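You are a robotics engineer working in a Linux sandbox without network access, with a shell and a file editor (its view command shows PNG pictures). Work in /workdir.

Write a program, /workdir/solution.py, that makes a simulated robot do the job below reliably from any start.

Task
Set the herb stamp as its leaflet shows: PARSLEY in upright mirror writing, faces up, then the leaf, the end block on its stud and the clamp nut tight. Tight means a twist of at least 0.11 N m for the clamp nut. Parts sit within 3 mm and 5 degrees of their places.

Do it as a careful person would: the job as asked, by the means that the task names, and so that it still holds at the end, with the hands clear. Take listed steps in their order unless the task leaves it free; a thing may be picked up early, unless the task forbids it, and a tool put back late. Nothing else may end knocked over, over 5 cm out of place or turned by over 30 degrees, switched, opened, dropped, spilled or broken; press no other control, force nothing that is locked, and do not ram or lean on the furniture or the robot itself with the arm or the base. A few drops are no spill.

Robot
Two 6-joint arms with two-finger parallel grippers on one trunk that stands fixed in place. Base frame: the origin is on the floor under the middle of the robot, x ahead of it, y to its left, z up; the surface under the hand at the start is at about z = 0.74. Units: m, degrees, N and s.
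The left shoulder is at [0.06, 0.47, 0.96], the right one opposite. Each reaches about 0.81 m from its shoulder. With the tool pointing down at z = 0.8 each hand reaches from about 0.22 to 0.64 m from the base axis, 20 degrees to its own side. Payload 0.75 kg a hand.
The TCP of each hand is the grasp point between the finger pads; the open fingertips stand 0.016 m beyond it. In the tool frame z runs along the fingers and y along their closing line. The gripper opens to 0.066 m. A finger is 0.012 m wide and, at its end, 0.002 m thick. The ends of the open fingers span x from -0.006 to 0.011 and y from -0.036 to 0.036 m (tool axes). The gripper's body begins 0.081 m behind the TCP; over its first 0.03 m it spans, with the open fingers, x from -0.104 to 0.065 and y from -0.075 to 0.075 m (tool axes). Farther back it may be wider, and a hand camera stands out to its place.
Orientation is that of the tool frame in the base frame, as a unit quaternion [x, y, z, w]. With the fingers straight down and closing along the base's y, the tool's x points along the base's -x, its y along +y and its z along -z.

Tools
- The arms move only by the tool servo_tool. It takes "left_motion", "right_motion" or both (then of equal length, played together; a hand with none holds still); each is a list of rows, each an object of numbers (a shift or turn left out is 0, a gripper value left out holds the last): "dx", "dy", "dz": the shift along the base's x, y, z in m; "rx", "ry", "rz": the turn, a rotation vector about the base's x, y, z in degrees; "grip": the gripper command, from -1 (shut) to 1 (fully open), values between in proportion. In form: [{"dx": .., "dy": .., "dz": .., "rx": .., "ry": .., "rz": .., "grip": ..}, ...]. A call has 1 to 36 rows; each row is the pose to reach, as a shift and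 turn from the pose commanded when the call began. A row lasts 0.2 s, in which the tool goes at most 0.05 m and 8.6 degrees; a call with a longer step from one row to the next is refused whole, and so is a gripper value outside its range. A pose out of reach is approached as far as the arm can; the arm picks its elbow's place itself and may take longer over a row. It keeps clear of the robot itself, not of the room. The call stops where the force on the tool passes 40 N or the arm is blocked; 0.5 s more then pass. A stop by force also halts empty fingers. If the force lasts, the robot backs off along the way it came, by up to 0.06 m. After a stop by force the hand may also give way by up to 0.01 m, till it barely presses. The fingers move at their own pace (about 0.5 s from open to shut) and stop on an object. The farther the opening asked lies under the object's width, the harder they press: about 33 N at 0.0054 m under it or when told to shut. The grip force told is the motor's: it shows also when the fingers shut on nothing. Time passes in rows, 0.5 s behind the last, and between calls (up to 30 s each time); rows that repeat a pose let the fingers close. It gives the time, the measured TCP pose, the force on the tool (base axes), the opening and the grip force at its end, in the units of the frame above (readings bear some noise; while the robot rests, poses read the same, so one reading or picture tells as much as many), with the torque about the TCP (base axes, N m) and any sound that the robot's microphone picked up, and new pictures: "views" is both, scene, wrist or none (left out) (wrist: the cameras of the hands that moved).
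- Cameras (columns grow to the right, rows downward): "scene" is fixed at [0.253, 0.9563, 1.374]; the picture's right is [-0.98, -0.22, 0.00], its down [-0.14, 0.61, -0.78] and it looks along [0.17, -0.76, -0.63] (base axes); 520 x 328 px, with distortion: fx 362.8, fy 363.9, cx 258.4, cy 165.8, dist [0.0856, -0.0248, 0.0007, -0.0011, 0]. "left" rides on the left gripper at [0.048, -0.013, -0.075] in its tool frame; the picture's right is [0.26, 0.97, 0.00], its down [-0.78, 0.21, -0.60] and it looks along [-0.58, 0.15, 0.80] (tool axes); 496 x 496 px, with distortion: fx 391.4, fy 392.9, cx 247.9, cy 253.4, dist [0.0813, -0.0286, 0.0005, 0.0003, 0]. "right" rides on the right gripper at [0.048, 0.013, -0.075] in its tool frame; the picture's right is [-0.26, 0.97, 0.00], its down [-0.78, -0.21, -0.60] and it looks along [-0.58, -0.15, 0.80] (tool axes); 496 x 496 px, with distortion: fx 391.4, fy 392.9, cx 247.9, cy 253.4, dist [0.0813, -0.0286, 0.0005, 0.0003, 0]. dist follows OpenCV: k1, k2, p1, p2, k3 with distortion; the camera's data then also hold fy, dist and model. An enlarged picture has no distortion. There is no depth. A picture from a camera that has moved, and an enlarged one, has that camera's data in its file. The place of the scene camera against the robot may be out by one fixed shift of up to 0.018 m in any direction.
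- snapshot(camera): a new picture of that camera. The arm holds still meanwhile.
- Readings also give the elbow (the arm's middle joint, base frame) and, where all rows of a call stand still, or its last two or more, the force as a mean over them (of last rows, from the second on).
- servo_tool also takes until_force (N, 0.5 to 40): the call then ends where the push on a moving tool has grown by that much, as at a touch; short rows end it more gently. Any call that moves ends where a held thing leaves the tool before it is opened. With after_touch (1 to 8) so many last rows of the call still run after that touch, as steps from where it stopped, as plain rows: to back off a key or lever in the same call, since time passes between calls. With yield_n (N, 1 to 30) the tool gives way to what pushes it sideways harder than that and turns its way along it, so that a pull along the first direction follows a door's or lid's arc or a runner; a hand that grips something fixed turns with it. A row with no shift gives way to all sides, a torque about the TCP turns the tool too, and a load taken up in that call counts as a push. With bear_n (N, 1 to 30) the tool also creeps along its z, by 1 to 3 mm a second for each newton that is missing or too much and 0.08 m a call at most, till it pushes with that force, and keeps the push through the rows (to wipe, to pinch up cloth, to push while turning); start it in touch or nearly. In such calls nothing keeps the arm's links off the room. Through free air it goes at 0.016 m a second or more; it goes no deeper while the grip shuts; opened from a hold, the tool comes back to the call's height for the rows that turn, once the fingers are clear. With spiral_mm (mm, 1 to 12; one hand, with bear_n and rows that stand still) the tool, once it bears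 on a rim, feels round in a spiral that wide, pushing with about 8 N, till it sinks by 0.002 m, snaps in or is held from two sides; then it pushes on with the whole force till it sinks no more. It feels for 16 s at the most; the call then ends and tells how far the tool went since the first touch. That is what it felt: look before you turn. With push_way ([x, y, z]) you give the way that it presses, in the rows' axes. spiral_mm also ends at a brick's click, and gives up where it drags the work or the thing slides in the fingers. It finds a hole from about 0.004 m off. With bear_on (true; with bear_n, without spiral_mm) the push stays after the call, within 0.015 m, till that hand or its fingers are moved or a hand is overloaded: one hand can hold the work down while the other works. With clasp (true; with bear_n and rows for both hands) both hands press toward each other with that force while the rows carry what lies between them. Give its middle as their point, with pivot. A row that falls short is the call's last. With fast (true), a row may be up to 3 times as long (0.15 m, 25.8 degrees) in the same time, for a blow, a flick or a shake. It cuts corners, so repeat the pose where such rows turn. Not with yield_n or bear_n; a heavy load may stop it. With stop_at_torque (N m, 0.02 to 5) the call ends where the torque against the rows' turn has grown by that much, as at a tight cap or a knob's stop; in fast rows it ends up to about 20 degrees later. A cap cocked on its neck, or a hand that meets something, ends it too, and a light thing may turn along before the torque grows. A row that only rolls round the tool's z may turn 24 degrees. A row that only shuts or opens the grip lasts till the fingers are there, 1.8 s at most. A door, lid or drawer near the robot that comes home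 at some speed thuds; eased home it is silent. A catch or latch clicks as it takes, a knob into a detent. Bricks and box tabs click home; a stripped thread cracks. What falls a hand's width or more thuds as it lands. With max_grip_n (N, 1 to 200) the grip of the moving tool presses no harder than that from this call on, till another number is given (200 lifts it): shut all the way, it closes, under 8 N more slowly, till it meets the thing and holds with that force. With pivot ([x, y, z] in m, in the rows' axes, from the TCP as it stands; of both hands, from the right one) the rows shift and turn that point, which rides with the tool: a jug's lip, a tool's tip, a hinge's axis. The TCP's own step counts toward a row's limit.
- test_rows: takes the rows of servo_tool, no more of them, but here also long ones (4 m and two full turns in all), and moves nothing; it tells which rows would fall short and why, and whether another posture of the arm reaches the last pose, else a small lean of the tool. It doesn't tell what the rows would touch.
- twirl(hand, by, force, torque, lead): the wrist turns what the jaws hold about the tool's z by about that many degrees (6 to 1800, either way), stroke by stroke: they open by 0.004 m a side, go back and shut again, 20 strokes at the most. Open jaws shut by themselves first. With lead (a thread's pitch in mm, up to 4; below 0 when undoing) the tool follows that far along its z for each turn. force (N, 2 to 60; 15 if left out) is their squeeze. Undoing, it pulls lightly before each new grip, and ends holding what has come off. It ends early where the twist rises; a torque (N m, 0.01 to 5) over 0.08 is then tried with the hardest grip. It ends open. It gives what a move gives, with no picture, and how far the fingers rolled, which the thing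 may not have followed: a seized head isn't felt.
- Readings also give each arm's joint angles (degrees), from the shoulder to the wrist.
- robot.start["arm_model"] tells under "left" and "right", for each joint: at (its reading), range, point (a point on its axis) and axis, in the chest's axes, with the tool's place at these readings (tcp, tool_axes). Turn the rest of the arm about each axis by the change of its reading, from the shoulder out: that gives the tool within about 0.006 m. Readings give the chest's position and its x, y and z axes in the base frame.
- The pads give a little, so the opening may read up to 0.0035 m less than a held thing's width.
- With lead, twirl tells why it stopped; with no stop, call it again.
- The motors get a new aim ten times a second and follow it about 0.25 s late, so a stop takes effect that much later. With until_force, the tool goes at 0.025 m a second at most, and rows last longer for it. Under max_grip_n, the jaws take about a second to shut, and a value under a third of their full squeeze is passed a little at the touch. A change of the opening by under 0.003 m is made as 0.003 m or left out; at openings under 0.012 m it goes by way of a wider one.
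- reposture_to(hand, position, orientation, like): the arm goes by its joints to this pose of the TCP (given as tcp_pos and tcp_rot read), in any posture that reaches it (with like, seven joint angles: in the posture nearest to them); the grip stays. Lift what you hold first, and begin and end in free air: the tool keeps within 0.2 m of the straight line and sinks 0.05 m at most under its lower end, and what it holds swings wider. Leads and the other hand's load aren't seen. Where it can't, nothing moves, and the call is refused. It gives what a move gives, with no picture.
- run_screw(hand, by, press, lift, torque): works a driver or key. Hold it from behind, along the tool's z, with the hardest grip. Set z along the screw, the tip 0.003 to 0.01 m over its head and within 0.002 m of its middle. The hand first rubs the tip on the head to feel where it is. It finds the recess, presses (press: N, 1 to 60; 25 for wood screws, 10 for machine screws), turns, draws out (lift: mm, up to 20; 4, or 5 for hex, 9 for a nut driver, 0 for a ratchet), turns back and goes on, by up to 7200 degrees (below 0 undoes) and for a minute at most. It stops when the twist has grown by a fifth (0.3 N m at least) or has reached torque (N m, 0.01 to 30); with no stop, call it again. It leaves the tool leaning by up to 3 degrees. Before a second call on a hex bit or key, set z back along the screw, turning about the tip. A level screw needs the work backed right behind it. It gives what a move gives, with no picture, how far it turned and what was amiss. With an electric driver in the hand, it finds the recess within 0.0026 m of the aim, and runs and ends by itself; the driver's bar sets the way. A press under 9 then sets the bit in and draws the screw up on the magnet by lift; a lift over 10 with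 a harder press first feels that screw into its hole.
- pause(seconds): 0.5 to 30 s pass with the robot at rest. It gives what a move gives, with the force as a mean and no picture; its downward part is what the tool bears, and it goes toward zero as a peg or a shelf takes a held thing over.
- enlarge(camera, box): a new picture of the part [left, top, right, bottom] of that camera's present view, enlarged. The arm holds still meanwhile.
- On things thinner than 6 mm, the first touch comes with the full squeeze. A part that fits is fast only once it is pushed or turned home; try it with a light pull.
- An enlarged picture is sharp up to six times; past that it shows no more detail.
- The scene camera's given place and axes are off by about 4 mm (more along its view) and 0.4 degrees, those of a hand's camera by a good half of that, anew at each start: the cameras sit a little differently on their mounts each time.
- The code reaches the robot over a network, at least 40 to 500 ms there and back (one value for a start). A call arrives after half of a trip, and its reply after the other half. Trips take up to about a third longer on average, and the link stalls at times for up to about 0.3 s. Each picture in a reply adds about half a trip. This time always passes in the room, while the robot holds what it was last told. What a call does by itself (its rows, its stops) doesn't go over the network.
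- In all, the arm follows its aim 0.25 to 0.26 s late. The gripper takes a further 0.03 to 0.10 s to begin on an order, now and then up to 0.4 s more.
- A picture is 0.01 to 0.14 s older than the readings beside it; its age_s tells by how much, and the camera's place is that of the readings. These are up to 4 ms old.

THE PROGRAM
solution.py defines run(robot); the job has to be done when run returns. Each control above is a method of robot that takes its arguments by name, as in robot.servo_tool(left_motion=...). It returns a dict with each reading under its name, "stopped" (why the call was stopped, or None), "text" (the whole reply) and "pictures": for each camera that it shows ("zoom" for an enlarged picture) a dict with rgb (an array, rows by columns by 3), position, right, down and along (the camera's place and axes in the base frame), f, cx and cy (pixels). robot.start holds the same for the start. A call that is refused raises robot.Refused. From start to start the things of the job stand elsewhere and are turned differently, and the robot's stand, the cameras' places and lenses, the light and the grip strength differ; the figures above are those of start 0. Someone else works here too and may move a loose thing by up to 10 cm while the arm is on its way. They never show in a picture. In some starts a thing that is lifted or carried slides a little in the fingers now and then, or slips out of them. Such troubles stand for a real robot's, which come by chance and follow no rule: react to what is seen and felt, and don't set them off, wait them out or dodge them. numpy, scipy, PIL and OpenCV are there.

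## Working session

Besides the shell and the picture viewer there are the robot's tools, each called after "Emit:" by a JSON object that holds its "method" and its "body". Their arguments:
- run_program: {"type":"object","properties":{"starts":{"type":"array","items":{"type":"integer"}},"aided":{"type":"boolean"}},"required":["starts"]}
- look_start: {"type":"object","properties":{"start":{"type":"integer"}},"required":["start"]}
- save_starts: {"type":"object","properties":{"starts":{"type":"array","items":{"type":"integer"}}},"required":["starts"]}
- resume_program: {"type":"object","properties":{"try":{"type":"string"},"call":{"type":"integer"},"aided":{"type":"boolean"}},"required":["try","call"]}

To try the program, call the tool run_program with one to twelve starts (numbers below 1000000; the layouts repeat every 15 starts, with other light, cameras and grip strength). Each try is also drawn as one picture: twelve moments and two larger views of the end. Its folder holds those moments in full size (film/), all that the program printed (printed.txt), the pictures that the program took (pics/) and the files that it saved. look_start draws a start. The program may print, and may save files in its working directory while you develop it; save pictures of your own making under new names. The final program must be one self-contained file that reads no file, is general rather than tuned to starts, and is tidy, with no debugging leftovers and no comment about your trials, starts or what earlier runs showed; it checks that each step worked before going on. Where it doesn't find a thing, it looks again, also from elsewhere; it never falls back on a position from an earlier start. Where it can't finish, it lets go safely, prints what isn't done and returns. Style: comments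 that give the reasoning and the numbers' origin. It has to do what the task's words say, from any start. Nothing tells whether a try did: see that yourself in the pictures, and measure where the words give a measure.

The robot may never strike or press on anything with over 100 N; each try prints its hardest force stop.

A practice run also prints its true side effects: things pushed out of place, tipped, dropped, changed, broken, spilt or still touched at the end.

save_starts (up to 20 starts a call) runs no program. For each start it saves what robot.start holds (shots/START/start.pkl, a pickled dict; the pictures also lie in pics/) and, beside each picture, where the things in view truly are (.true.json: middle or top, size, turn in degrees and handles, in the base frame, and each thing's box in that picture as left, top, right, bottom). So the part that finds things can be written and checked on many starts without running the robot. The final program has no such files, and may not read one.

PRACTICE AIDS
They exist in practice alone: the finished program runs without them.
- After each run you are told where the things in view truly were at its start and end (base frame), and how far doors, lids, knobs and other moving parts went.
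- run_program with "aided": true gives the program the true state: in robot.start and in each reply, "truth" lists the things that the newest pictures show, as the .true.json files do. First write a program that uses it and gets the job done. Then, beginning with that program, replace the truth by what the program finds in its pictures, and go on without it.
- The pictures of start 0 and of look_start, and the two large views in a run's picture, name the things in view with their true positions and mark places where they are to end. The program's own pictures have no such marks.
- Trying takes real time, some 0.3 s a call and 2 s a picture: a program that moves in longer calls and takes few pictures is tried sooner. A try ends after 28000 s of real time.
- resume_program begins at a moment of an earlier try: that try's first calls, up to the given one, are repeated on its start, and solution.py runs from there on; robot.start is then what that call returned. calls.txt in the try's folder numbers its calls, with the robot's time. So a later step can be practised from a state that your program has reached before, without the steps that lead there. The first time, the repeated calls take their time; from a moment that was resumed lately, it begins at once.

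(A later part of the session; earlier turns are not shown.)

```bash
cd /workdir; cat src/10* src/20* src/30* src/40*
```

```text
import itertools

import cv2
import numpy as np
from scipy.spatial.transform import Rotation


class Trouble(Exception):
    """A step went wrong in a way that another look and another try may mend."""


class Defeat(Exception):
    """The job can't be finished."""


# ---------------------------------------------------------------------------------------------
# Geometry. Lengths are in millimetres and angles in degrees; poses are 4 x 4 matrices.
# ---------------------------------------------------------------------------------------------

EX, EY, EZ = np.eye(3)
TABLE = 740.0


def unit(v):
    return v / np.maximum(np.linalg.norm(v, axis=-1, keepdims=True), 1e-12)


def turn(rotvec):
    return cv2.Rodrigues(np.radians(np.asarray(rotvec, float)))[0]


def rotvec_of(R):
    return Rotation.from_matrix(R).as_rotvec(degrees=True)


def frame(R=None, p=(0, 0, 0)):
    T = np.eye(4)
    if R is not None:
        T[:3, :3] = R
    T[:3, 3] = p
    return T


def shift(x=0.0, y=0.0, z=0.0):
    return frame(None, (x, y, z))


def inverse(T):
    return frame(T[:3, :3].T, -T[:3, :3].T @ T[:3, 3])


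def apply(T, points):
    return np.asarray(points, float) @ T[:3, :3].T + T[:3, 3]


def wrap(angle):
    return (angle + 180.0) % 360.0 - 180.0


def heading(v):
    return np.degrees(np.arctan2(v[1], v[0]))


def angle_between(a, b):
    return np.degrees(np.arccos(np.clip(unit(a) @ unit(b), -1, 1)))


def swing(a, b):
    """The least rotation that takes direction a to direction b, as a rotation vector."""
    return unit(np.cross(a, b)) * angle_between(a, b)


def flat_distance(a, b):
    return float(np.hypot(a[0] - b[0], a[1] - b[1]))


def corners(low, high):
    return np.array(list(itertools.product(*zip(low, high))), float)


def behind_box(points, eye, low, high):
    """Which points the box hides from the eye (all in the box's own axes)."""
    way = eye - points
    way = np.where(np.abs(way) < 1e-9, 1e-9, way)
    a, b = (np.asarray(low) - points) / way, (np.asarray(high) - points) / way
    enter, leave = np.minimum(a, b).max(1), np.maximum(a, b).min(1)
    return leave > np.maximum(enter, 0)


# ---------------------------------------------------------------------------------------------
# Pictures
# ---------------------------------------------------------------------------------------------

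def blur(image, sigma):
    return cv2.GaussianBlur(image, (0, 0), sigma)


def disc(radius):
    return cv2.getStructuringElement(cv2.MORPH_ELLIPSE, (2 * int(radius) + 1,) * 2)


def ramp(x, zero, one):
    return np.clip((x - zero) / (one - zero), 0, 1).astype(np.float32)


def sample(image, uv):
    """The image's values at the places uv, of any shape (..., 2); zero outside it."""
    flat = np.asarray(uv, np.float32).reshape(-1, 2)
    count = len(flat)
    grid = np.resize(flat, (count // 1024 + 1, 1024, 2))
    values = cv2.remap(image, grid, None, cv2.INTER_LINEAR).reshape(-1, *image.shape[2:])
    return values[:count].reshape(np.shape(uv)[:-1] + image.shape[2:])


def blobs(mask):
    """Each connected patch of the mask, as an array of its pixels (column, row)."""
    count, labels, stats, _ = cv2.connectedComponentsWithStats(mask.astype(np.uint8))
    for k in range(1, count):
        x, y, w, h = stats[k, :4]
        yield np.argwhere(labels[y:y + h, x:x + w] == k)[:, ::-1] + (x, y)


class View:
    """A white-balanced pinhole picture, its camera's pose, and where it shows the room."""

    def __init__(self, rgb, f, centre, pose, clear):
        self.rgb, self.f, self.centre, self.pose, self.clear = rgb, f, np.array(centre), pose, clear
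        self.eye = pose[:3, 3]
        self.maps, self.blocks = {}, None

    def project(self, points):
        local = (np.asarray(points) - self.eye) @ self.pose[:3, :3]
        return self.f * local[..., :2] / np.maximum(local[..., 2:], 1.0) + self.centre

    def ray(self, uv):
        uv = (np.asarray(uv, float) - self.centre) / self.f
        return unit(np.concatenate([uv, np.ones_like(uv[..., :1])], -1) @ self.pose[:3, :3].T)

    def on_level(self, uv, z):
        """Where the rays through uv meet the height z."""
        way = self.ray(uv)
        return self.eye + way * (z - self.eye[2]) / np.minimum(way[..., 2:], -0.05)

    def scale_at(self, point):
        """Pixels per millimetre."""
        return self.f / np.linalg.norm(point - self.eye)

    def shows(self, points):
        return sample(self.clear, self.project(points)) > 0.99

    def patch(self, point, radius, scale):
        """The view turned toward the point and cut to that radius, at so many pixels per mm."""
        axes = turn(swing(self.pose[:3, 2], point - self.eye)) @ self.pose[:3, :3]
        half = int(radius * scale)
        patch = View(None, scale * np.linalg.norm(point - self.eye), (half, half),
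                     frame(axes, self.eye), None)
        lens = [np.array([[v.f, 0, v.centre[0]], [0, v.f, v.centre[1]], [0, 0, 1]])
                for v in (self, patch)]
        warp = lens[0] @ self.pose[:3, :3].T @ axes @ np.linalg.inv(lens[1])
        shrink = self.scale_at(point) / scale
        source = blur(self.rgb, 0.4 * shrink) if shrink > 1.5 else self.rgb
        size, flags = (2 * half + 1,) * 2, cv2.INTER_LINEAR | cv2.WARP_INVERSE_MAP
        patch.rgb = cv2.warpPerspective(source, warp, size, flags=flags,
                                        borderMode=cv2.BORDER_REPLICATE)
        patch.clear = cv2.warpPerspective(self.clear, warp, size, flags=flags)
        return patch

    def map(self, stuff):
        """How much each pixel looks like "red", "wood", "brass" or "steel", from 0 to 1."""
        if not self.maps:
            r, g, b = np.log(blur(self.rgb, 0.7) + 10).transpose(2, 0, 1)
            self.maps = {"r-g": r - g, "g-b": g - b, "light": (r + g + b) / 3}
        if stuff not in self.maps:
            self.maps[stuff] = STUFFS[stuff](self.maps["r-g"], self.maps["g-b"], self.maps["light"])
        return self.maps[stuff]


def bleached(light):
    """Wood and brass that face a lamp lose their colour as they near white."""
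    return np.maximum(light - 5.3, 0)


# Of the logarithms of red over green, green over blue, and brightness.
STUFFS = {
    "red": lambda rg, gb, light: ramp(rg - 0.7 * np.maximum(gb, 0), 0.15, 0.5),
    "wood": lambda rg, gb, light: ramp(rg + gb + 1.7 * bleached(light), 0.12, 0.4),
    "brass": lambda rg, gb, light: ramp(gb + 2.5 * bleached(light), 0.15, 0.6),
    "steel": lambda rg, gb, light: ramp(np.abs(rg) + np.abs(gb), 0.25, 0.1) * ramp(light, 5.4, 5.0),
}


# ---------------------------------------------------------------------------------------------
# Fitting a shape's edges to a picture
# ---------------------------------------------------------------------------------------------

# An edge is the RIM of a thing against what lies behind it, a CREASE between two of its faces,
# the outline of a red GLYPH, the lip of a dark HOLE, the holder's STUD, or an END of the holder.
RIM, CREASE, GLYPH, HOLE, STUD, END = KINDS = range(6)
# For each kind, more than this share is found of edges that are there, and less of others.
BARS = (0.0, 0.0, 0.42, 0.42, 0.42, 0.33)
# Brightness and two colour differences; the latter count more, as shadows leave them alone.
CHANNELS = np.array([[0.33, 0.8, 0.0], [0.34, -0.8, 0.8], [0.33, 0.0, -0.8]], np.float32)


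def edge_points(at, along, outward, kind):
    """Edges are held as rows of: place (3), direction (3), the way out of the thing (3), kind."""
    at = np.atleast_2d(at)
    columns = [np.broadcast_to(v, at.shape) for v in (at, along, outward)]
    return np.hstack(columns + [np.full((len(at), 1), kind)])


def line_edge(a, b, outward, kind, step):
    a, b = np.asarray(a, float), np.asarray(b, float)
    count = max(1, int(round(np.linalg.norm(b - a) / step)))
    share = (np.arange(count)[:, None] + 0.5) / count
    return edge_points(a + (b - a) * share, unit(b - a), outward, kind)


def box_edges(low, high, eye, step, rounding=0.0, trim=1.0):
    """The edges of a box with rounded edges that the eye sees; trim spares the corners."""
    low, high = np.asarray(low, float), np.asarray(high, float)
    middle, half, axes, found = (low + high) / 2, (high - low) / 2, np.eye(3), []
    for k, si, sj in itertools.product(range(3), (-1, 1), (-1, 1)):
        i, j = (k + 1) % 3, (k + 2) % 3
        ni, nj = si * axes[i], sj * axes[j]
        core = middle + ni * (half[i] - rounding) + nj * (half[j] - rounding)
        facing = int((eye - core) @ ni > rounding) + int((eye - core) @ nj > rounding)
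        if facing == 0:
            continue
        outward = unit(ni + nj)
        if facing == 1:
            graze = unit(np.cross(axes[k], eye - core))
            outward = graze * np.sign(graze @ outward)
        core, reach = core + rounding * outward, axes[k] * (half[k] - trim)
        found.append(line_edge(core - reach, core + reach, outward, (RIM, CREASE)[facing - 1], step))
    return np.vstack(found)


def circle_edge(centre, radius, kind, step):
    angle = np.linspace(0, 2 * np.pi, max(12, int(2 * np.pi * radius / step)), endpoint=False)
    outward = np.stack([np.cos(angle), np.sin(angle), 0 * angle], 1)
    return edge_points(centre + radius * outward, np.cross(EZ, outward), outward, kind)


def cylinder_edges(x, radius, foot, top, bevel, eye, step):
    """The seen edges of an upright cylinder about (x, 0), looked at from above."""
    toward = (eye - (x, 0, 0)) * (1, 1, 0)
    lid, base = (circle_edge(np.array([x, 0, z]), radius, RIM, step) for z in (top, foot + bevel))
    lid[:, :3] -= bevel * lid[:, 6:9]
    near = lid[:, 6:9] @ toward > radius
    lid[near, 9] = CREASE
    # The foot often lies in shadow, so it counts no more than a crease.
    base[:, 9] = CREASE
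    found = [lid, base[near]]
    if np.linalg.norm(toward) > 1.5 * radius:
        aside = np.degrees(np.arccos(radius / np.linalg.norm(toward)))
        for sign in (-1, 1):
            outward = turn(EZ * sign * aside) @ unit(toward)
            side = radius * outward + (x, 0, 0)
            found.append(line_edge(side + EZ * foot, side + EZ * top, outward, CREASE, step))
    return np.vstack(found)


def edges_in_picture(view, pose, edges):
    """Places in the room, places in the picture, and outward unit normals in the picture."""
    points = apply(pose, edges[:, :3])
    uv = view.project(points)
    along = view.project(points + 0.1 * edges[:, 3:6] @ pose[:3, :3].T) - uv
    outward = view.project(points + 0.1 * edges[:, 6:9] @ pose[:3, :3].T) - uv
    normal = unit(along[:, ::-1] * (1, -1))
    normal *= np.where((normal * outward).sum(1) < 0, -1, 1)[:, None]
    return points, uv, normal


def screened(view, points, screens, margin=0.4):
    """Which points lie behind one of the screens, each a shape and its pose."""
    hidden = np.zeros(len(points), bool)
    for shape, pose in screens:
        back = inverse(pose)
        hidden |= behind_box(apply(back, points), apply(back, view.eye), shape.low - margin, shape.high + margin)
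    return hidden


def seen_edges(view, shape, pose, step, screens=()):
    """The shape's edge points that neither the fingers nor the screens hide, and their share."""
    edges = shape.edges(apply(inverse(pose), view.eye), step)
    points = apply(pose, edges[:, :3])
    # Little shows of the holder's end behind a block, and that is easily taken for the block's edge.
    seen = view.shows(points) & ~screened(view, points, screens, np.where(edges[:, 9:] == END, 2.5, 0.4))
    return edges[seen], float(seen.mean())


def find_steps(view, uv, normal, kind, reach):
    """Along each normal, the offset in pixels to the likeliest colour step, and its clearness."""
    offsets = np.arange(-np.ceil(reach) - 1.5, np.ceil(reach) + 1.51, 0.5)
    spots = uv[:, None] + offsets[:, None] * normal[:, None]
    beside = normal[:, None, ::-1] * (1, -1)
    profile = sum(sample(view.rgb, spots + k * beside) for k in (-1.5, 0, 1.5)) / 3
    change = (profile[:, 4:] - profile[:, :-4]) / (profile.mean((1, 2))[:, None, None] + 20)
    offsets = offsets[2:-2]
    strength = np.linalg.norm(change @ CHANNELS, axis=2)
    strength[kind == GLYPH] = np.maximum(change[kind == GLYPH, :, 1], 0)
    strength[kind == HOLE] = np.maximum(change[kind == HOLE].mean(2), 0)
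    strength *= sample(view.clear, spots[:, 2:-2]) > 0.5
    left, mid, right = strength[:, :-2], strength[:, 1:-1], strength[:, 2:]
    merit = (mid >= left) * (mid > right) * mid / (mid + 0.25)
    best = np.argmax(merit * np.exp(-0.7 * (offsets[1:-1] / reach) ** 2), axis=1)
    left, mid, right, merit = (v[np.arange(len(uv)), best] for v in (left, mid, right, merit))
    nudge = 0.25 * (left - right) / np.minimum(left - 2 * mid + right, -1e-6)
    return offsets[1:-1][best] + np.clip(nudge, -0.3, 0.3), ramp(mid, 0.02, 0.15) * (merit > 0)


class Fit:
    """A shape's pose in one picture. support is the share of its seen edges that were found.
    evidence tells for each kind of edge whether it is there (above 0), absent or out of sight (0)."""

    def __init__(self, shape, pose, support=0.0, seen=0.0, evidence=(0,) * len(KINDS)):
        self.shape, self.pose, self.support, self.seen = shape, pose, support, seen
        self.evidence = evidence

    @property
    def borne_out(self):
        """A block's outline doesn't tell its glyph, nor do the holder's sides a shift along them."""
        telling = self.evidence[GLYPH] + self.evidence[END] + self.evidence[STUD]
        return self.support > self.shape.least_support and self.seen > 0.06 and telling > -0.02


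def fit_shape(view, shape, pose, slack, prior=None, reach=5.0, screens=()):
    """Moves the pose till the shape's edges lie on the picture's.

    slack is how far the pose may stray from the prior, as standard deviations along and about
    the base axes (6 numbers), or as a whole covariance matrix."""
    prior = pose if prior is None else prior
    slack = np.asarray(slack, float)
    stiffness = np.linalg.inv(slack if slack.ndim == 2 else np.diag(slack ** 2))
    step = max(shape.step, 3.0 / view.scale_at(pose[:3, 3]))
    for reach in (reach, reach, 0.6 * reach + 0.8, 0.3 * reach + 1.4, 2.0, 2.0):
        edges, seen = seen_edges(view, shape, pose, step, screens)
        if len(edges) < 12:
            return Fit(shape, pose)
        points, uv, normal = edges_in_picture(view, pose, edges)
        offset, clearness = find_steps(view, uv, normal, edges[:, 9], reach)
        # How each point's offset changes as the shape shifts and turns about its own origin.
        push = np.stack([((view.project(points + 0.1 * e) - uv) * normal).sum(1) * 10
                         for e in (EX, EY, EZ)], 1)
        slope = np.hstack([push, np.radians(np.cross(points - pose[:3, 3], push))])
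        stray = np.r_[pose[:3, 3] - prior[:3, 3], rotvec_of(pose[:3, :3] @ prior[:3, :3].T)]
        # Neighbouring points share their errors, so each counts as if it were a pixel uncertain.
        worth = np.where(edges[:, 9] == CREASE, shape.crease_trust, 1.0)
        move = np.zeros(6)
        for width in (reach, 0.6 * reach, 0.4 * reach):
            weight = worth * clearness / (1 + ((offset - slope @ move) / width) ** 2) ** 2
            move = np.linalg.solve(slope.T @ (slope * weight[:, None]) + stiffness,
                                   slope.T @ (weight * offset) - stiffness @ stray)
        pose = frame(turn(move[3:]) @ pose[:3, :3], pose[:3, 3] + move[:3])
    hit = clearness * np.exp(-0.5 * ((offset - slope @ move) / 0.9) ** 2)
    hits = [hit[edges[:, 9] == k] - BARS[k] for k in KINDS]
    evidence = [found.sum() / (len(found) + 2) * (len(found) > 3) for found in hits]
    return Fit(shape, pose, np.average(hit, weights=worth), seen, evidence)


# ---------------------------------------------------------------------------------------------
# The shapes, measured in enlarged pictures. Each has its origin in the middle of its underside
# and the axes that it has in the finished stamp: x from the stud toward the P, y the letters' up.
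# ---------------------------------------------------------------------------------------------

# Outlines of the raised faces as seen from above, in tenths of a millimetre; "|" begins a hole.
# T, F, V and B belong on the letter board and are here so that they aren't taken for others.
GLYPHS = {
    "P": "-51,71 -62,58 -68,39 -67,15 -59,-3 -46,-15 -24,-25 33,-25 33,-83 68,-83 68,83 -16,83 "
         "-39,78 | -31,40 -24,50 -9,55 33,55 33,3 -9,2 -16,4 -26,11 -31,18 -33,31",
    "A": "-18,84 -72,-84 -41,-84 -28,-40 28,-40 41,-84 72,-84 18,84 | 0,52 20,-14 -20,-14",
    "R": "71,83 -23,83 -45,75 -57,64 -62,53 -65,42 -65,29 -62,15 -56,4 -46,-7 -31,-13 -72,-83 "
         "-35,-83 1,-20 38,-20 38,-83 71,-83 | -29,44 -19,53 -9,55 38,55 38,8 -14,9 -22,12 -30,23",
    "S": "-41,78 -57,64 -63,55 -65,41 -33,37 -29,47 -23,53 -8,58 7,58 18,55 26,49 29,42 28,34 "
         "25,28 16,22 -40,8 -54,1 -63,-9 -70,-23 -69,-45 -65,-58 -54,-70 -41,-77 -20,-83 17,-83 "
         "31,-80 49,-72 58,-65 65,-55 70,-39 37,-33 32,-45 25,-52 12,-57 -11,-57 -20,-56 -30,-51 "
         "-35,-45 -37,-37 -35,-28 -23,-17 31,-5 45,2 55,11 61,23 63,44 58,60 49,70 38,77 20,83 "
         "-15,84",
    "L": "62,83 26,83 26,-55 -62,-55 -62,-83 62,-83",
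    "E": "-62,83 -62,55 32,55 32,14 -55,14 -55,-13 32,-13 32,-56 -68,-56 -68,-83 68,-83 68,83",
    "Y": "-72,83 -17,-14 -17,-83 17,-83 17,-14 72,83 37,83 0,13 -37,83",
    "leaf": "0,98 -22,82 -39,62 -51,37 -55,10 -51,-14 -43,-34 -29,-54 -8,-72 -8,-96 8,-96 8,-72 "
            "29,-54 43,-34 51,-14 55,10 51,37 39,62 22,82",
    "T": "-71,83 -71,55 -18,55 -18,-83 18,-83 18,55 71,55 71,83",
    "F": "-61,83 -61,55 26,55 26,5 -59,5 -59,-22 26,-22 26,-83 61,-83 61,83",
    "V": "-72,83 -16,-83 16,-83 72,83 38,83 0,-46 -38,83",
    "B": "71,83 -21,82 -41,77 -56,66 -62,50 -62,28 -52,12 -36,5 -54,-2 -67,-14 -72,-27 -71,-49 "
         "-66,-61 -58,-69 -46,-77 -19,-83 71,-83 | -36,-25 -27,-14 -12,-10 37,-11 37,-56 -18,-56 "
         "-30,-50 -36,-42 | -27,45 -18,53 -8,56 37,56 37,17 -13,17 -21,21 -27,29",
}


class Block:
    """A wooden block with a raised red face. With no name it is the bare block."""
    stuff, symmetry, step, crease_trust, least_support = "wood", 180, 1.0, 0.3, 0.55
    body, relief, rounding = 27.25, 2.5, 0.6
    low, high = np.array([-8.5, -11.0, 0.0]), np.array([8.5, 11.0, 29.75])

    def __init__(self, name=None):
        self.name = name
        self.face = np.zeros((240, 240), np.float32)
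        if name is None:
            return
        rings = [np.array([p.split(",") for p in ring.split()], int)
                 for ring in GLYPHS[name].split("|")]
        cv2.fillPoly(self.face, [ring + 120 for ring in rings], 1.0)
        self.sides = []
        for number, ring in enumerate(rings):
            sign = np.sign(cv2.contourArea(ring.astype(np.float32), True)) * (-1 if number else 1)
            ring = np.c_[ring / 10, np.zeros(len(ring))]
            self.sides += [(a, b, sign * np.cross(unit(b - a), EZ))
                           for a, b in zip(ring, np.roll(ring, -1, 0))]
        self.outlines = {}

    def raised(self, xy):
        return sample(self.face, xy * 10 + 120)

    def behind_face(self, points, eye):
        way = (eye - points) / np.maximum(eye[2] - points[:, 2:], 1.0)
        rise = self.body + self.relief * np.linspace(0.2, 1, 5)[:, None, None] - points[:, 2:]
        return (self.raised((points + way * rise)[..., :2]) > 0.5).any(0)

    def edges(self, eye, step):
        box = box_edges(self.low, (*self.high[:2], self.body), eye, step, self.rounding, 1.5)
        if self.name is None or eye[2] < self.body + self.relief:
            return box
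        key = round(step, 1)
        if key not in self.outlines:
            self.outlines[key] = np.vstack([line_edge(*side, GLYPH, key) for side in self.sides])
        # Red meets wood at the top of a flank that faces away, and at the foot of one that shows.
        outline = self.outlines[key].copy()
        shows = ((eye - outline[:, :3]) * outline[:, 6:9]).sum(1) > 0
        outline[:, 2] = np.where(shows, self.body, self.body + self.relief)
        way = (eye - outline[:, :3]) / (eye[2] - outline[:, 2:3])
        beyond = outline[:, :3] + 0.5 * outline[:, 6:9] + way * (self.body - outline[:, 2:3])
        outline = outline[~self.behind_face(beyond, eye)]
        return np.vstack([box[~self.behind_face(box[:, :3], eye)], outline])


class EndBlock:
    """It is dark, and loses a good part of its edges in the hand's shadow."""
    name, stuff, symmetry, step, crease_trust, least_support = "end block", "steel", 180, 1.5, 0.5, 0.48
    rounding, hole_x, hole = 0.8, -12.0, 4.75
    low, high = np.array([-26.0, -11.0, 0.0]), np.array([26.0, 11.0, 16.0])

    def edges(self, eye, step):
        found = [box_edges(self.low, self.high, eye, step, self.rounding, 1.5)]
        for z, seen in ((0, eye[2] < -20), (self.high[2], eye[2] > self.high[2] + 20)):
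            if seen:
                found.append(circle_edge(np.array([self.hole_x, 0, z]), self.hole, HOLE, step / 2))
        return np.vstack(found)


class Nut:
    stuff, symmetry, step, crease_trust, least_support = "brass", 1, 1.2, 0.5, 0.55

    def __init__(self, name, radius, height, hole):
        self.name, self.radius, self.height, self.hole, self.bevel = name, radius, height, hole, 0.4
        self.low, self.high = np.array([-radius, -radius, 0]), np.array([radius, radius, height])

    def edges(self, eye, step):
        return np.vstack([cylinder_edges(0, self.radius, 0, self.height, self.bevel, eye, step),
                          circle_edge(EZ * self.height, self.hole, RIM, step)])


class Holder:
    name, stuff, symmetry, step, crease_trust, least_support = "holder", "brass", 180, 2.0, 0.7, 0.55
    half_length, half_width, rim, floor = 103.0, 19.0, 16.0, 8.0
    channel_x0, channel_x1, channel_half = -97.3, 93.0, 11.4
    stud_x, stud_radius, stud_top = -83.0, 4.0, 35.0
    low, high = np.array([-103.0, -19.0, 0.0]), np.array([103.0, 19.0, 16.0])

    def edges(self, eye, step):
        size = np.array([self.half_length, self.half_width, self.rim])
        outer = box_edges(size * (-1, -1, 0), size, eye, step, trim=4.0)
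        found = [outer[np.abs(outer[:, 5]) < 0.5]]
        ring = np.array([[self.channel_x0, -self.channel_half, 0], [self.channel_x1, -self.channel_half, 0],
                         [self.channel_x1, self.channel_half, 0], [self.channel_x0, self.channel_half, 0]])
        for a, b in zip(ring, np.roll(ring, -1, 0)):
            inward = np.cross(EZ, unit(b - a))
            # Only a wall that faces the eye makes edges: rim and floor have the same sheen.
            if (eye - a) @ inward > 0.04 * np.linalg.norm(eye - (a + b) / 2):
                found += [line_edge(a + EZ * z, b + EZ * z, inward, CREASE, step)
                          for z in (self.rim, self.floor)]
        found = np.vstack(found)
        found[np.abs(found[:, 4]) > 0.5, 9] = END
        reach = np.array([self.stud_radius, self.stud_radius, 0])
        foot = np.array([self.stud_x, 0, self.floor])
        found = found[~behind_box(found[:, :3], eye, foot - reach, foot + reach + EZ * (self.stud_top - self.floor))]
        stud = cylinder_edges(self.stud_x, self.stud_radius, self.floor, self.stud_top - 1, 0.5, eye, step / 2)
        stud[:, 9] = STUD
        return np.vstack([found, stud[stud[:, 2] > self.floor + 1]])


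class Box:
    """A piece of the holder, between two corners, as a thing that hides others."""

    def __init__(self, one, other):
        self.low, self.high = np.minimum(one, other), np.maximum(one, other)


BLOCKS = {name: Block(name) for name in GLYPHS}
BARE_BLOCK, END_BLOCK, HOLDER = Block(), EndBlock(), Holder()
WALLS = [Box(HOLDER.low, (HOLDER.half_length, -HOLDER.channel_half, HOLDER.rim)),
         Box(HOLDER.high, (-HOLDER.half_length, HOLDER.channel_half, 0)),
         Box(HOLDER.low, (HOLDER.channel_x0, HOLDER.half_width, HOLDER.rim))]
# The stud, taken as wide as the end block's hole, whose edge doesn't show beside it.
STUD_IN_HOLE = Box((HOLDER.stud_x - 5.5, -5.5, 0), (HOLDER.stud_x + 5.5, 5.5, HOLDER.stud_top))
# The clay extruder's thumb nuts look alike but are larger.
NUT, THUMB_NUT = Nut("clamp nut", 13.0, 12.0, 5.2), Nut("thumb nut", 14.0, 15.0, 5.0)
```

```bash
cd /workdir; cat src/45* src/50*
```

```text
# ---------------------------------------------------------------------------------------------
# Finding things in pictures
# ---------------------------------------------------------------------------------------------

class Grid:
    """A level raster over the table: columns run along x, rows along y."""

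    def __init__(self, low, high, scale):
        self.low, self.scale = np.array(low[:2], float), scale
        self.xy = np.dstack(np.meshgrid(*(np.arange(a, b + 1e-6, 1 / scale)
                                          for a, b in zip(low[:2], high[:2]))))

    def points(self, z):
        return np.dstack([self.xy, np.full(self.xy.shape[:2], z)])

    def cells(self, points):
        return (np.asarray(points)[..., :2] - self.low) * self.scale

    def lay(self, view, image, z):
        """The view's image, laid on the level z."""
        shrink = view.scale_at(self.points(z).mean((0, 1))) / self.scale
        return sample(blur(image, 0.4 * shrink) if shrink > 1.5 else image, view.project(self.points(z)))


def around(point, radius, scale):
    return Grid(np.asarray(point[:2]) - radius, np.asarray(point[:2]) + radius, scale)


def paint(image, cells, value):
    cv2.fillConvexPoly(image, cv2.convexHull(np.round(cells).astype(np.int32)), float(value))


def correlation(a, b):
    a, b = a - a.mean(), b - b.mean()
    return float(a @ b / (np.linalg.norm(a) * np.linalg.norm(b) + 1e-6))


def face_likeness(view, block, pose, screens=()):
    """How well the red in the picture matches the block's glyph, from -1 to 1."""
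    grid = Grid((-8, -10.5), (8, 10.5), 3.0)
    spots = grid.points(block.body).reshape(-1, 3)
    red = np.maximum(block.behind_face(spots, apply(inverse(pose), view.eye)), block.raised(spots[:, :2]))
    red = blur(red.reshape(grid.xy.shape[:2]), 3.0 * max(1.0 / view.scale_at(pose[:3, 3]), 0.2)).ravel()
    points = apply(pose, spots)
    shown = view.shows(points) & ~screened(view, points, screens, 1.0)
    if shown.mean() < (0.25 if screens else 0.6):
        return 0.0
    return correlation(red[shown], sample(view.map("r-g"), view.project(points[shown])))


class FaceReader:
    """Tells which glyph a red patch is, by trying each in every turn."""
    scale, radius, play = 1.5, 14, 2

    def __init__(self):
        self.tries = list(itertools.product(BLOCKS.values(), range(0, 360, 10)))
        spots = around((0, 0), self.radius, self.scale).xy
        turned = [spots @ turn(EZ * yaw)[:2, :2] for _, yaw in self.tries]
        self.glyphs = np.array([blur(block.raised(xy), 0.8) for (block, _), xy in zip(self.tries, turned)])
        self.tops = np.array([(np.abs(xy) < (8.5, 11.5)).all(2).ravel() for xy in turned], np.float32)

    def guesses(self, view, point):
        """The likeliest blocks and poses, for a glyph whose flanks' middle is about at point."""
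        grid = around(point, self.radius + self.play, self.scale)
        windows = np.lib.stride_tricks.sliding_window_view(
            grid.lay(view, view.map("r-g"), point[2]), self.glyphs.shape[1:])
        flat = windows.reshape(-1, self.tops.shape[1])
        # Seen aslant, the red flanks widen the strokes.
        slant = (view.eye - point)[1::-1] / (view.eye[2] - point[2]) * Block.relief / 2 * self.scale
        glyphs = np.max([np.roll(self.glyphs, np.round(k * slant).astype(int), (1, 2))
                         for k in (-1, 0, 1)], 0).reshape(len(self.tries), -1)
        area = self.tops.sum(1, keepdims=True)
        glyphs = unit(self.tops * (glyphs - (glyphs * self.tops).sum(1, keepdims=True) / area))
        spread = self.tops @ flat.T ** 2 - (self.tops @ flat.T) ** 2 / area
        scores = glyphs @ flat.T / np.sqrt(np.maximum(spread, 0) + 0.1)
        taken = []
        for k in np.argsort(-scores.max(1)):
            block, yaw = self.tries[k]
            if scores[k].max() < max(0.5, scores.max() - 0.12) or len(taken) == 3:
                return
            if not any(block is b and abs(wrap(yaw - y)) < 45 for b, y in taken):
                taken.append((block, yaw))
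                row, column = np.unravel_index(scores[k].argmax(), windows.shape[:2])
                x, y = point[:2] + np.array([column, row]) / self.scale - self.play
                yield block, frame(turn(EZ * yaw), (x, y, point[2] - Block.body - Block.relief / 2))

    def standing_blocks(self, view):
        """Fits of the blocks that stand face up in the view."""
        found = []
        for pixels in blobs(view.map("red") * view.clear > 0.35):
            point = view.on_level(pixels.mean(0), TABLE + 30)
            size = np.ptp(view.on_level(pixels, TABLE + 30), axis=0)[:2]
            if not 9 < size.max() < 34 or view.eye[2] - point[2] < 0.5 * np.linalg.norm(view.eye - point):
                continue
            # The middle of a glyph's convex hull is close to the middle of its block.
            hull = cv2.moments(cv2.convexHull(pixels.astype(np.float32)))
            if hull["m00"] < 20:
                continue
            point = view.on_level(np.array([hull["m10"], hull["m01"]]) / hull["m00"], TABLE + 30)
            fits = []
            for block, pose in self.guesses(view, point):
                patch = view.patch(point - 12 * EZ, 34, np.clip(1.5 * view.scale_at(point), 2, 4))
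                fits.append(fit_shape(patch, block, pose, (10, 10, 8, 3, 3, 10), reach=4.0))
                fits[-1].merit = face_likeness(view, block, fits[-1].pose)
            found += sorted(fits, key=lambda fit: -fit.merit)[:1]
        return found


def edge_field(rgb):
    """The picture's edges, as cosine and sine of twice their direction, at most 1 strong."""
    colour = np.log(blur(rgb, 0.8) + 20) @ CHANNELS
    dx, dy = (cv2.Sobel(colour, -1, *d) / 4 for d in ((1, 0), (0, 1)))
    field = np.dstack([(dx * dx - dy * dy).sum(2), (2 * dx * dy).sum(2)])
    return field / ((dx * dx + dy * dy).sum(2, keepdims=True) + 0.07 ** 2)


def shown_on(view, grid, z):
    """Where the view shows the level z, and steeply enough to be of use."""
    way = unit(view.eye - grid.points(z))
    return cv2.erode(grid.lay(view, view.clear, z), disc(2)) * ramp(way[..., 2], 0.45, 0.6)


def search(view, shape, rest, near, radius, count, taken=()):
    """The poses (rest, turned and shifted) near a point where the view best shows the top face."""
    edges = shape.edges(apply(inverse(rest), 1e4 * EZ), 0.5)
    points, outward = apply(rest, edges[:, :3]), edges[:, 6:9] @ rest[:3, :3].T
    z = np.median(points[:, 2])
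    level = (np.abs(points[:, 2] - z) < 1) & (edges[:, 9] != HOLE)
    points, outward = points[level] * (1, 1, 0), outward[level]
    reach = np.linalg.norm(points, axis=1).max()
    rough = around(near, radius + reach + 8, 0.2)
    shown = rough.xy[shown_on(view, rough, z) > 0.3]
    if len(shown) < 20:
        return []
    grid = Grid(shown.min(0) - 15, shown.max(0) + 15, 0.7 if reach < 50 else 0.4)
    # The top has its outline's edges, is of the right stuff, and is plain within.
    field = edge_field(grid.lay(view, view.rgb, z))
    fill = 0.4 * (grid.lay(view, view.map(shape.stuff), z) - 1) - 0.4 * np.linalg.norm(field, axis=2)
    maps = cv2.split(np.dstack([field, fill + 0.15]) * shown_on(view, grid, z)[..., None])
    half, scores = int(reach * grid.scale) + 2, []
    yaws = np.arange(0, shape.symmetry, np.degrees(2.5 / grid.scale / reach))
    for yaw in yaws:
        cells = np.round((points @ turn(EZ * yaw).T)[:, :2] * grid.scale).astype(np.int32) + half
        angle = 2 * (np.arctan2(outward[:, 1], outward[:, 0]) + np.radians(yaw))
        cosine, sine, inside = np.zeros((3, 2 * half + 1, 2 * half + 1), np.float32)
        np.add.at(cosine, (cells[:, 1], cells[:, 0]), np.cos(angle) / len(cells))
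        np.add.at(sine, (cells[:, 1], cells[:, 0]), np.sin(angle) / len(cells))
        paint(inside, cells, 1)
        inside = cv2.erode(inside, disc(2))
        scores.append(sum(cv2.filter2D(image, -1, kernel, borderType=cv2.BORDER_CONSTANT)
                          for image, kernel in zip(maps, (cosine, sine, inside / inside.sum()))))
    best, turns, found = np.max(scores, 0), np.argmax(scores, 0), []
    best[np.linalg.norm(grid.xy - near[:2], axis=2) > radius] = 0
    for point in taken:
        best[np.linalg.norm(grid.xy - point[:2], axis=2) < 18] = 0
    while len(found) < count and best.max() > 0.2:
        cell = np.unravel_index(best.argmax(), best.shape)
        found.append(frame(turn(EZ * yaws[turns[cell]]), (*grid.xy[cell], 0)) @ rest)
        best[np.linalg.norm(grid.xy - grid.xy[cell], axis=2) < 6] = 0
    return found


def resting(shape, up, level=TABLE):
    """The shape's pose over the origin when its direction up points upward."""
    R = turn(swing(up, EZ) if up[2] > -0.5 else 180 * EX)
    box = corners(shape.low, shape.high) @ R.T
    return frame(R, (*-box.mean(0)[:2], level - box[:, 2].min()))


def middle_of(shape, pose):
    return apply(pose, (shape.low + shape.high) / 2)


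def close_up(view, shape, pose, margin=15):
    """The part of the view round the shape, enlarged so that its edges are a few pixels wide."""
    middle = middle_of(shape, pose)
    if shape is HOLDER:
        return view
    return view.patch(middle, np.linalg.norm(shape.high - shape.low) / 2 + margin,
                      np.clip(1.5 * view.scale_at(middle), 1.5, 4.5))


def track(view, shape, pose, slack, radius, screens=()):
    """The best fit of a shape that may have shifted by up to radius from that pose."""
    patch, middle = close_up(view, shape, pose, radius + 8), middle_of(shape, pose)
    edges, _ = seen_edges(patch, shape, pose, 1.5 * shape.step, screens)
    starts = [pose]
    if len(edges) >= 12:
        points, _, normal = edges_in_picture(patch, pose, edges)
        twice = np.c_[normal[:, 0] ** 2 - normal[:, 1] ** 2, 2 * normal.prod(1)]
        field = blur(edge_field(patch.rgb) * patch.clear[..., None], 1.5)
        across = turn(swing(view.pose[:3, 2], middle - view.eye)) @ view.pose[:3, :2]
        shifts = around((0, 0), radius, 1.6).xy.reshape(-1, 2) @ across.T
        scores = (sample(field, patch.project(points + shifts[:, None])) * twice).sum((1, 2))
        for _ in range(3):
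            best = shifts[scores.argmax()]
            scores[np.linalg.norm(shifts - best, axis=1) < 2.5] = -np.inf
            starts.append(shift(*best) @ pose)
    fits = [fit_shape(patch, shape, start, slack, pose, screens=screens) for start in starts]
    return max(fits, key=lambda fit: (fit.borne_out, fit.support * min(fit.seen, 0.5 + 0.2 * fit.seen)))


# ---------------------------------------------------------------------------------------------
# The arms
# ---------------------------------------------------------------------------------------------

DOWN = np.diag([-1.0, 1.0, -1.0])
# Link lengths and joint ranges from robot.start["arm_model"]. The joints are: base, shoulder,
# elbow, forearm roll, wrist pitch and tool roll, the three rolls signed alike for both arms.
ELBOW, FOREARM, HAND = np.array([59.55, 0.0, 300.0]), 300.0, 199.8
UPPER_ARM = np.linalg.norm(ELBOW)
STRAIGHT = turn(EY * 90)
JOINT_LOW = np.array([-172, -100, 22, -110, 6, -172])
JOINT_HIGH = np.array([172, 71, 170, 110, 124, 172])
FULL_OPENING = 66.0
# A joint comes to rest short of its command by sag + friction when it has gone up, and by
# sag - friction when it has gone down. As measured in free moves of both arms, in degrees:
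# the sag for each metre of lever that the hand's weight has about the joint, the friction
# without load, and what a metre of lever adds to it.
SAG = np.array([0.0, -2.5, -1.8, -5.8, -2.4, 0.0])
FRICTION = np.array([0.27, -0.11, 0.38, 0.08, 0.09, 0.26])
LOADED_FRICTION = np.array([0.0, 1.72, 0.0, 0.0, 0.0, 0.0])


def tool(position, yaw, lean=(0, 0, 0)):
    """Fingers down with the camera looking toward yaw, then leant by that rotation vector."""
    return frame(turn(lean) @ turn(EZ * yaw) @ DOWN, position)


def backed(T, distance):
    return T @ shift(z=-distance)


def yaw_of(T):
    upright = turn(swing(T[:3, 2], -EZ)) @ T[:3, :3]
    return heading(-upright[:, 0])


class Arm:
    """One arm. It moves by its joints, as each has its own dead band to be made up for."""

    def __init__(self, robot, side):
        self.robot, self.side = robot, side
        model = robot.start["arm_model"][side]
        self.shoulder = 1000 * (np.array(robot.start["chest position"]) + model["point"][1])
        self.signs = np.array([model["axis"][0][2], 1, 1, model["axis"][0][2], 1, model["axis"][0][2]])
        # What has to be added to the joints' readings to give their true angles.
        self.offsets = np.zeros(6)
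        self.read(robot.start)
        self.forget_command()

    def forward(self, q):
        R = turn(EZ * q[0]) @ turn(EY * q[1])
        p = self.shoulder + R @ ELBOW
        R = R @ turn(EY * (q[2] - 90))
        p = p + R[:, 0] * FOREARM
        R = R @ turn(EX * q[3]) @ turn(EY * q[4]) @ turn(EX * q[5])
        return frame(R @ STRAIGHT, p + R[:, 0] * HAND)

    def backward(self, T):
        """The joint angles for that pose, or None beyond the arm's length."""
        wrist = T[:3, 3] - HAND * T[:3, 2] - self.shoulder
        out, far = np.hypot(*wrist[:2]), np.linalg.norm(wrist)
        if not 50 < far < UPPER_ARM + FOREARM:
            return None
        rise = np.arctan2(wrist[2], out) + np.arccos(
            (UPPER_ARM ** 2 + far ** 2 - FOREARM ** 2) / (2 * UPPER_ARM * far))
        shoulder = np.degrees(np.arctan2(ELBOW[2], ELBOW[0]) - rise)
        pitch = heading((out - UPPER_ARM * np.cos(rise), UPPER_ARM * np.sin(rise) - wrist[2]))
        hand = (turn(EZ * heading(wrist)) @ turn(EY * pitch)).T @ T[:3, :3] @ STRAIGHT.T
        return np.array([heading(wrist), shoulder, pitch + 90 - shoulder,
                         heading((-hand[2, 0], hand[1, 0])),
                         heading((hand[0, 0], np.hypot(hand[0, 1], hand[0, 2]))),
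                         heading((hand[0, 2], hand[0, 1]))])

    def spare(self, T):
        """How many degrees the tightest joint has left at that pose; below 0 out of reach."""
        q = self.backward(T)
        if q is None:
            return -99.0
        return float(np.minimum(q - self.offsets - JOINT_LOW, JOINT_HIGH - q + self.offsets).min())

    def lags(self, q):
        """Each joint's sag and friction in that posture."""
        drops = [backed(self.forward(q + step), HAND / 2)[2, 3] for step in (0, *0.01 * np.eye(6))]
        lever = (drops[0] - drops[1:]) / np.radians(0.01) / 1000
        return SAG * lever, FRICTION + LOADED_FRICTION * np.abs(lever)

    def bearing(self, point):
        return heading(point[:2] - self.shoulder[:2])

    def read(self, reply):
        """The angles read to 0.1 degree only; the TCP's place, read to 0.1 mm, refines them."""
        q = np.delete(reply[self.side + "_joint angles"], 2) * self.signs
        here = self.forward(q)[:3, 3]
        slope = np.stack([self.forward(q + 0.01 * e)[:3, 3] - here for e in np.eye(6)], 1) * 100
        miss = 1000 * np.array(reply[self.side + "_tcp_pos"]) - here
        self.joints = q + slope.T @ np.linalg.solve(slope @ slope.T + 9 * np.eye(3), miss)
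        self.pose = self.forward(self.joints + self.offsets)
        self.opening = 1000 * reply[self.side + "_gripper_width"]
        self.twist = reply[self.side + "_torque"][2]
        self.reply = reply

    def call(self, control, **arguments):
        try:
            self.read(control(**arguments))
        except self.robot.Refused as refusal:
            raise Trouble(str(refusal)) from refusal

    def forget_command(self):
        """The robot has set its command itself: after a stop, to where the arm is."""
        self.command, self.aim, self.sure = self.forward(self.joints), self.pose, False

    def renew_command(self):
        """Rows go on from the last command, but this call takes a pose in the base frame.
        It needs free air."""
        T = self.forward(self.joints + self.lags(self.joints)[0])
        self.call(self.robot.reposture_to, hand=self.side, position=(T[:3, 3] / 1000).tolist(),
                  orientation=Rotation.from_matrix(T[:3, :3]).as_quat().tolist(),
                  like=list(self.reply[self.side + "_joint angles"]))
        self.command, self.aim, self.sure = T, self.pose, True

    def route(self, start, end, pace):
        """Poses about pace apart. They swing round the shoulder, so they stay within reach."""
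        ends = []
        for T in (start, end):
            out = T[:3, 3] - self.shoulder
            back = turn(-EZ * heading(out))
            roll = self.backward(T)[5]
            ends.append(np.r_[heading(out), np.hypot(*out[:2]), T[2, 3],
                              wrap(yaw_of(T) - heading(out) + roll) - roll,
                              back @ swing(-EZ, T[:3, 2])])
        change = ends[1] - ends[0]
        length = np.linalg.norm([np.radians(change[0]) * max(e[1] for e in ends), *change[1:3]])
        angle = abs(change[0] + change[3]) + np.linalg.norm(change[4:]) + 0.5 * abs(change[0])
        count = int(max(length / pace, angle / min(7.0, pace), 1) + 0.999)
        # The last step is split, as the soft arm overshoots when it is stopped abruptly.
        for k in [*range(1, count), *([count - 0.4, count - 0.1] if length > 12 else []), count]:
            bearing, out, z, yaw, *lean = ends[0] + change * k / count
            about = turn(EZ * bearing)
            place = self.shoulder * (1, 1, 0) + about @ (out, 0, z)
            yield tool(place, bearing + yaw, about @ lean)

    def passable(self, *poses):
        """Whether the route through the poses stays within reach and needs no wrist flip."""
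        if min(self.spare(T) for T in poses) < -4:
            return False
        route = [poses[0]] + [T for a, b in zip(poses, poses[1:]) for T in self.route(a, b, 40)]
        if min(self.spare(T) for T in route[1:]) < min(0.5, self.spare(poses[0])):
            return False
        return np.abs(np.diff([self.backward(T) for T in route], axis=0)).max() < 35

    def move(self, *targets, pace=30.0, opening=None, touching=False, **options):
        """Goes through the targets. While touching, it goes on from its last aim, which may lie
        inside what it touches."""
        start = self.aim if touching else self.pose
        last, way, commands = self.backward(start), np.zeros(6), []
        for target in targets:
            for T in self.route(start, target, pace):
                q = self.backward(T)
                way = np.where(np.abs(q - last) > 0.04, np.sign(q - last), way)
                last = np.where(np.abs(q - last) > 0.04, q, last)
                sag, friction = self.lags(q - self.offsets)
                resting = q - self.offsets + sag
                commands.append(resting + way * friction)
            start = target
        pushed = commands[-1]
        # Taking the push off again stops the joints from creeping on.
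        commands += [pushed] * 2 + [pushed if touching else resting]
        self.aim = start
        stopped = self.send([self.forward(c) for c in commands], opening, **options)
        # A miss of over a centimetre is no dead band: the robot may have changed its command.
        self.sure &= touching or np.linalg.norm(self.pose[:3, 3] - start[:3, 3]) < 10
        return stopped

    def send(self, poses, opening=None, views="none", **options):
        """Commands the poses, a row each, and returns why the robot stopped, if it did."""
        steps, last = [], self.command
        for T in poses:
            # A row may go 50 mm and 8.6 degrees at most.
            spin = rotvec_of(T[:3, :3] @ last[:3, :3].T)
            count = int(max(np.linalg.norm(T[:3, 3] - last[:3, 3]) / 48, np.linalg.norm(spin) / 8.3)) + 1
            steps += [frame(turn(spin * k / count) @ last[:3, :3],
                            last[:3, 3] + (T[:3, 3] - last[:3, 3]) * k / count)
                      for k in range(1, count + 1)]
            last = T
        while steps:
            # Twenty rows keep a call's whole turn below 180 degrees.
            part, steps = steps[:20], steps[20:]
            rows = [dict(zip(("dx", "dy", "dz", "rx", "ry", "rz"), map(float, np.r_[
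                (T[:3, 3] - self.command[:3, 3]) / 1000, rotvec_of(T[:3, :3] @ self.command[:3, :3].T)])))
                for T in part]
            if opening is not None:
                rows[0]["grip"] = 2 * opening / FULL_OPENING - 1
            self.call(self.robot.servo_tool, **{self.side + "_motion": rows},
                      views="none" if steps else views, **options)
            self.command = part[-1]
            if self.reply["stopped"]:
                self.forget_command()
                return self.reply["stopped"]
        return None

    def roll(self, to, sink=0.0, **options):
        """Turns the last joint alone to that angle; the others stay where their friction holds them."""
        angle = to - self.backward(self.command)[5]
        shares = np.linspace(0, 1, int(abs(angle) / 8) + 2)[1:]
        stopped = self.send([self.command @ frame(turn(EZ * angle * share), EZ * sink * share)
                             for share in (*shares, 1, 1)], **options)
        self.aim = self.pose
        return stopped

    def grip(self, opening, **options):
        self.send([self.command] * 3, opening, **options)
```

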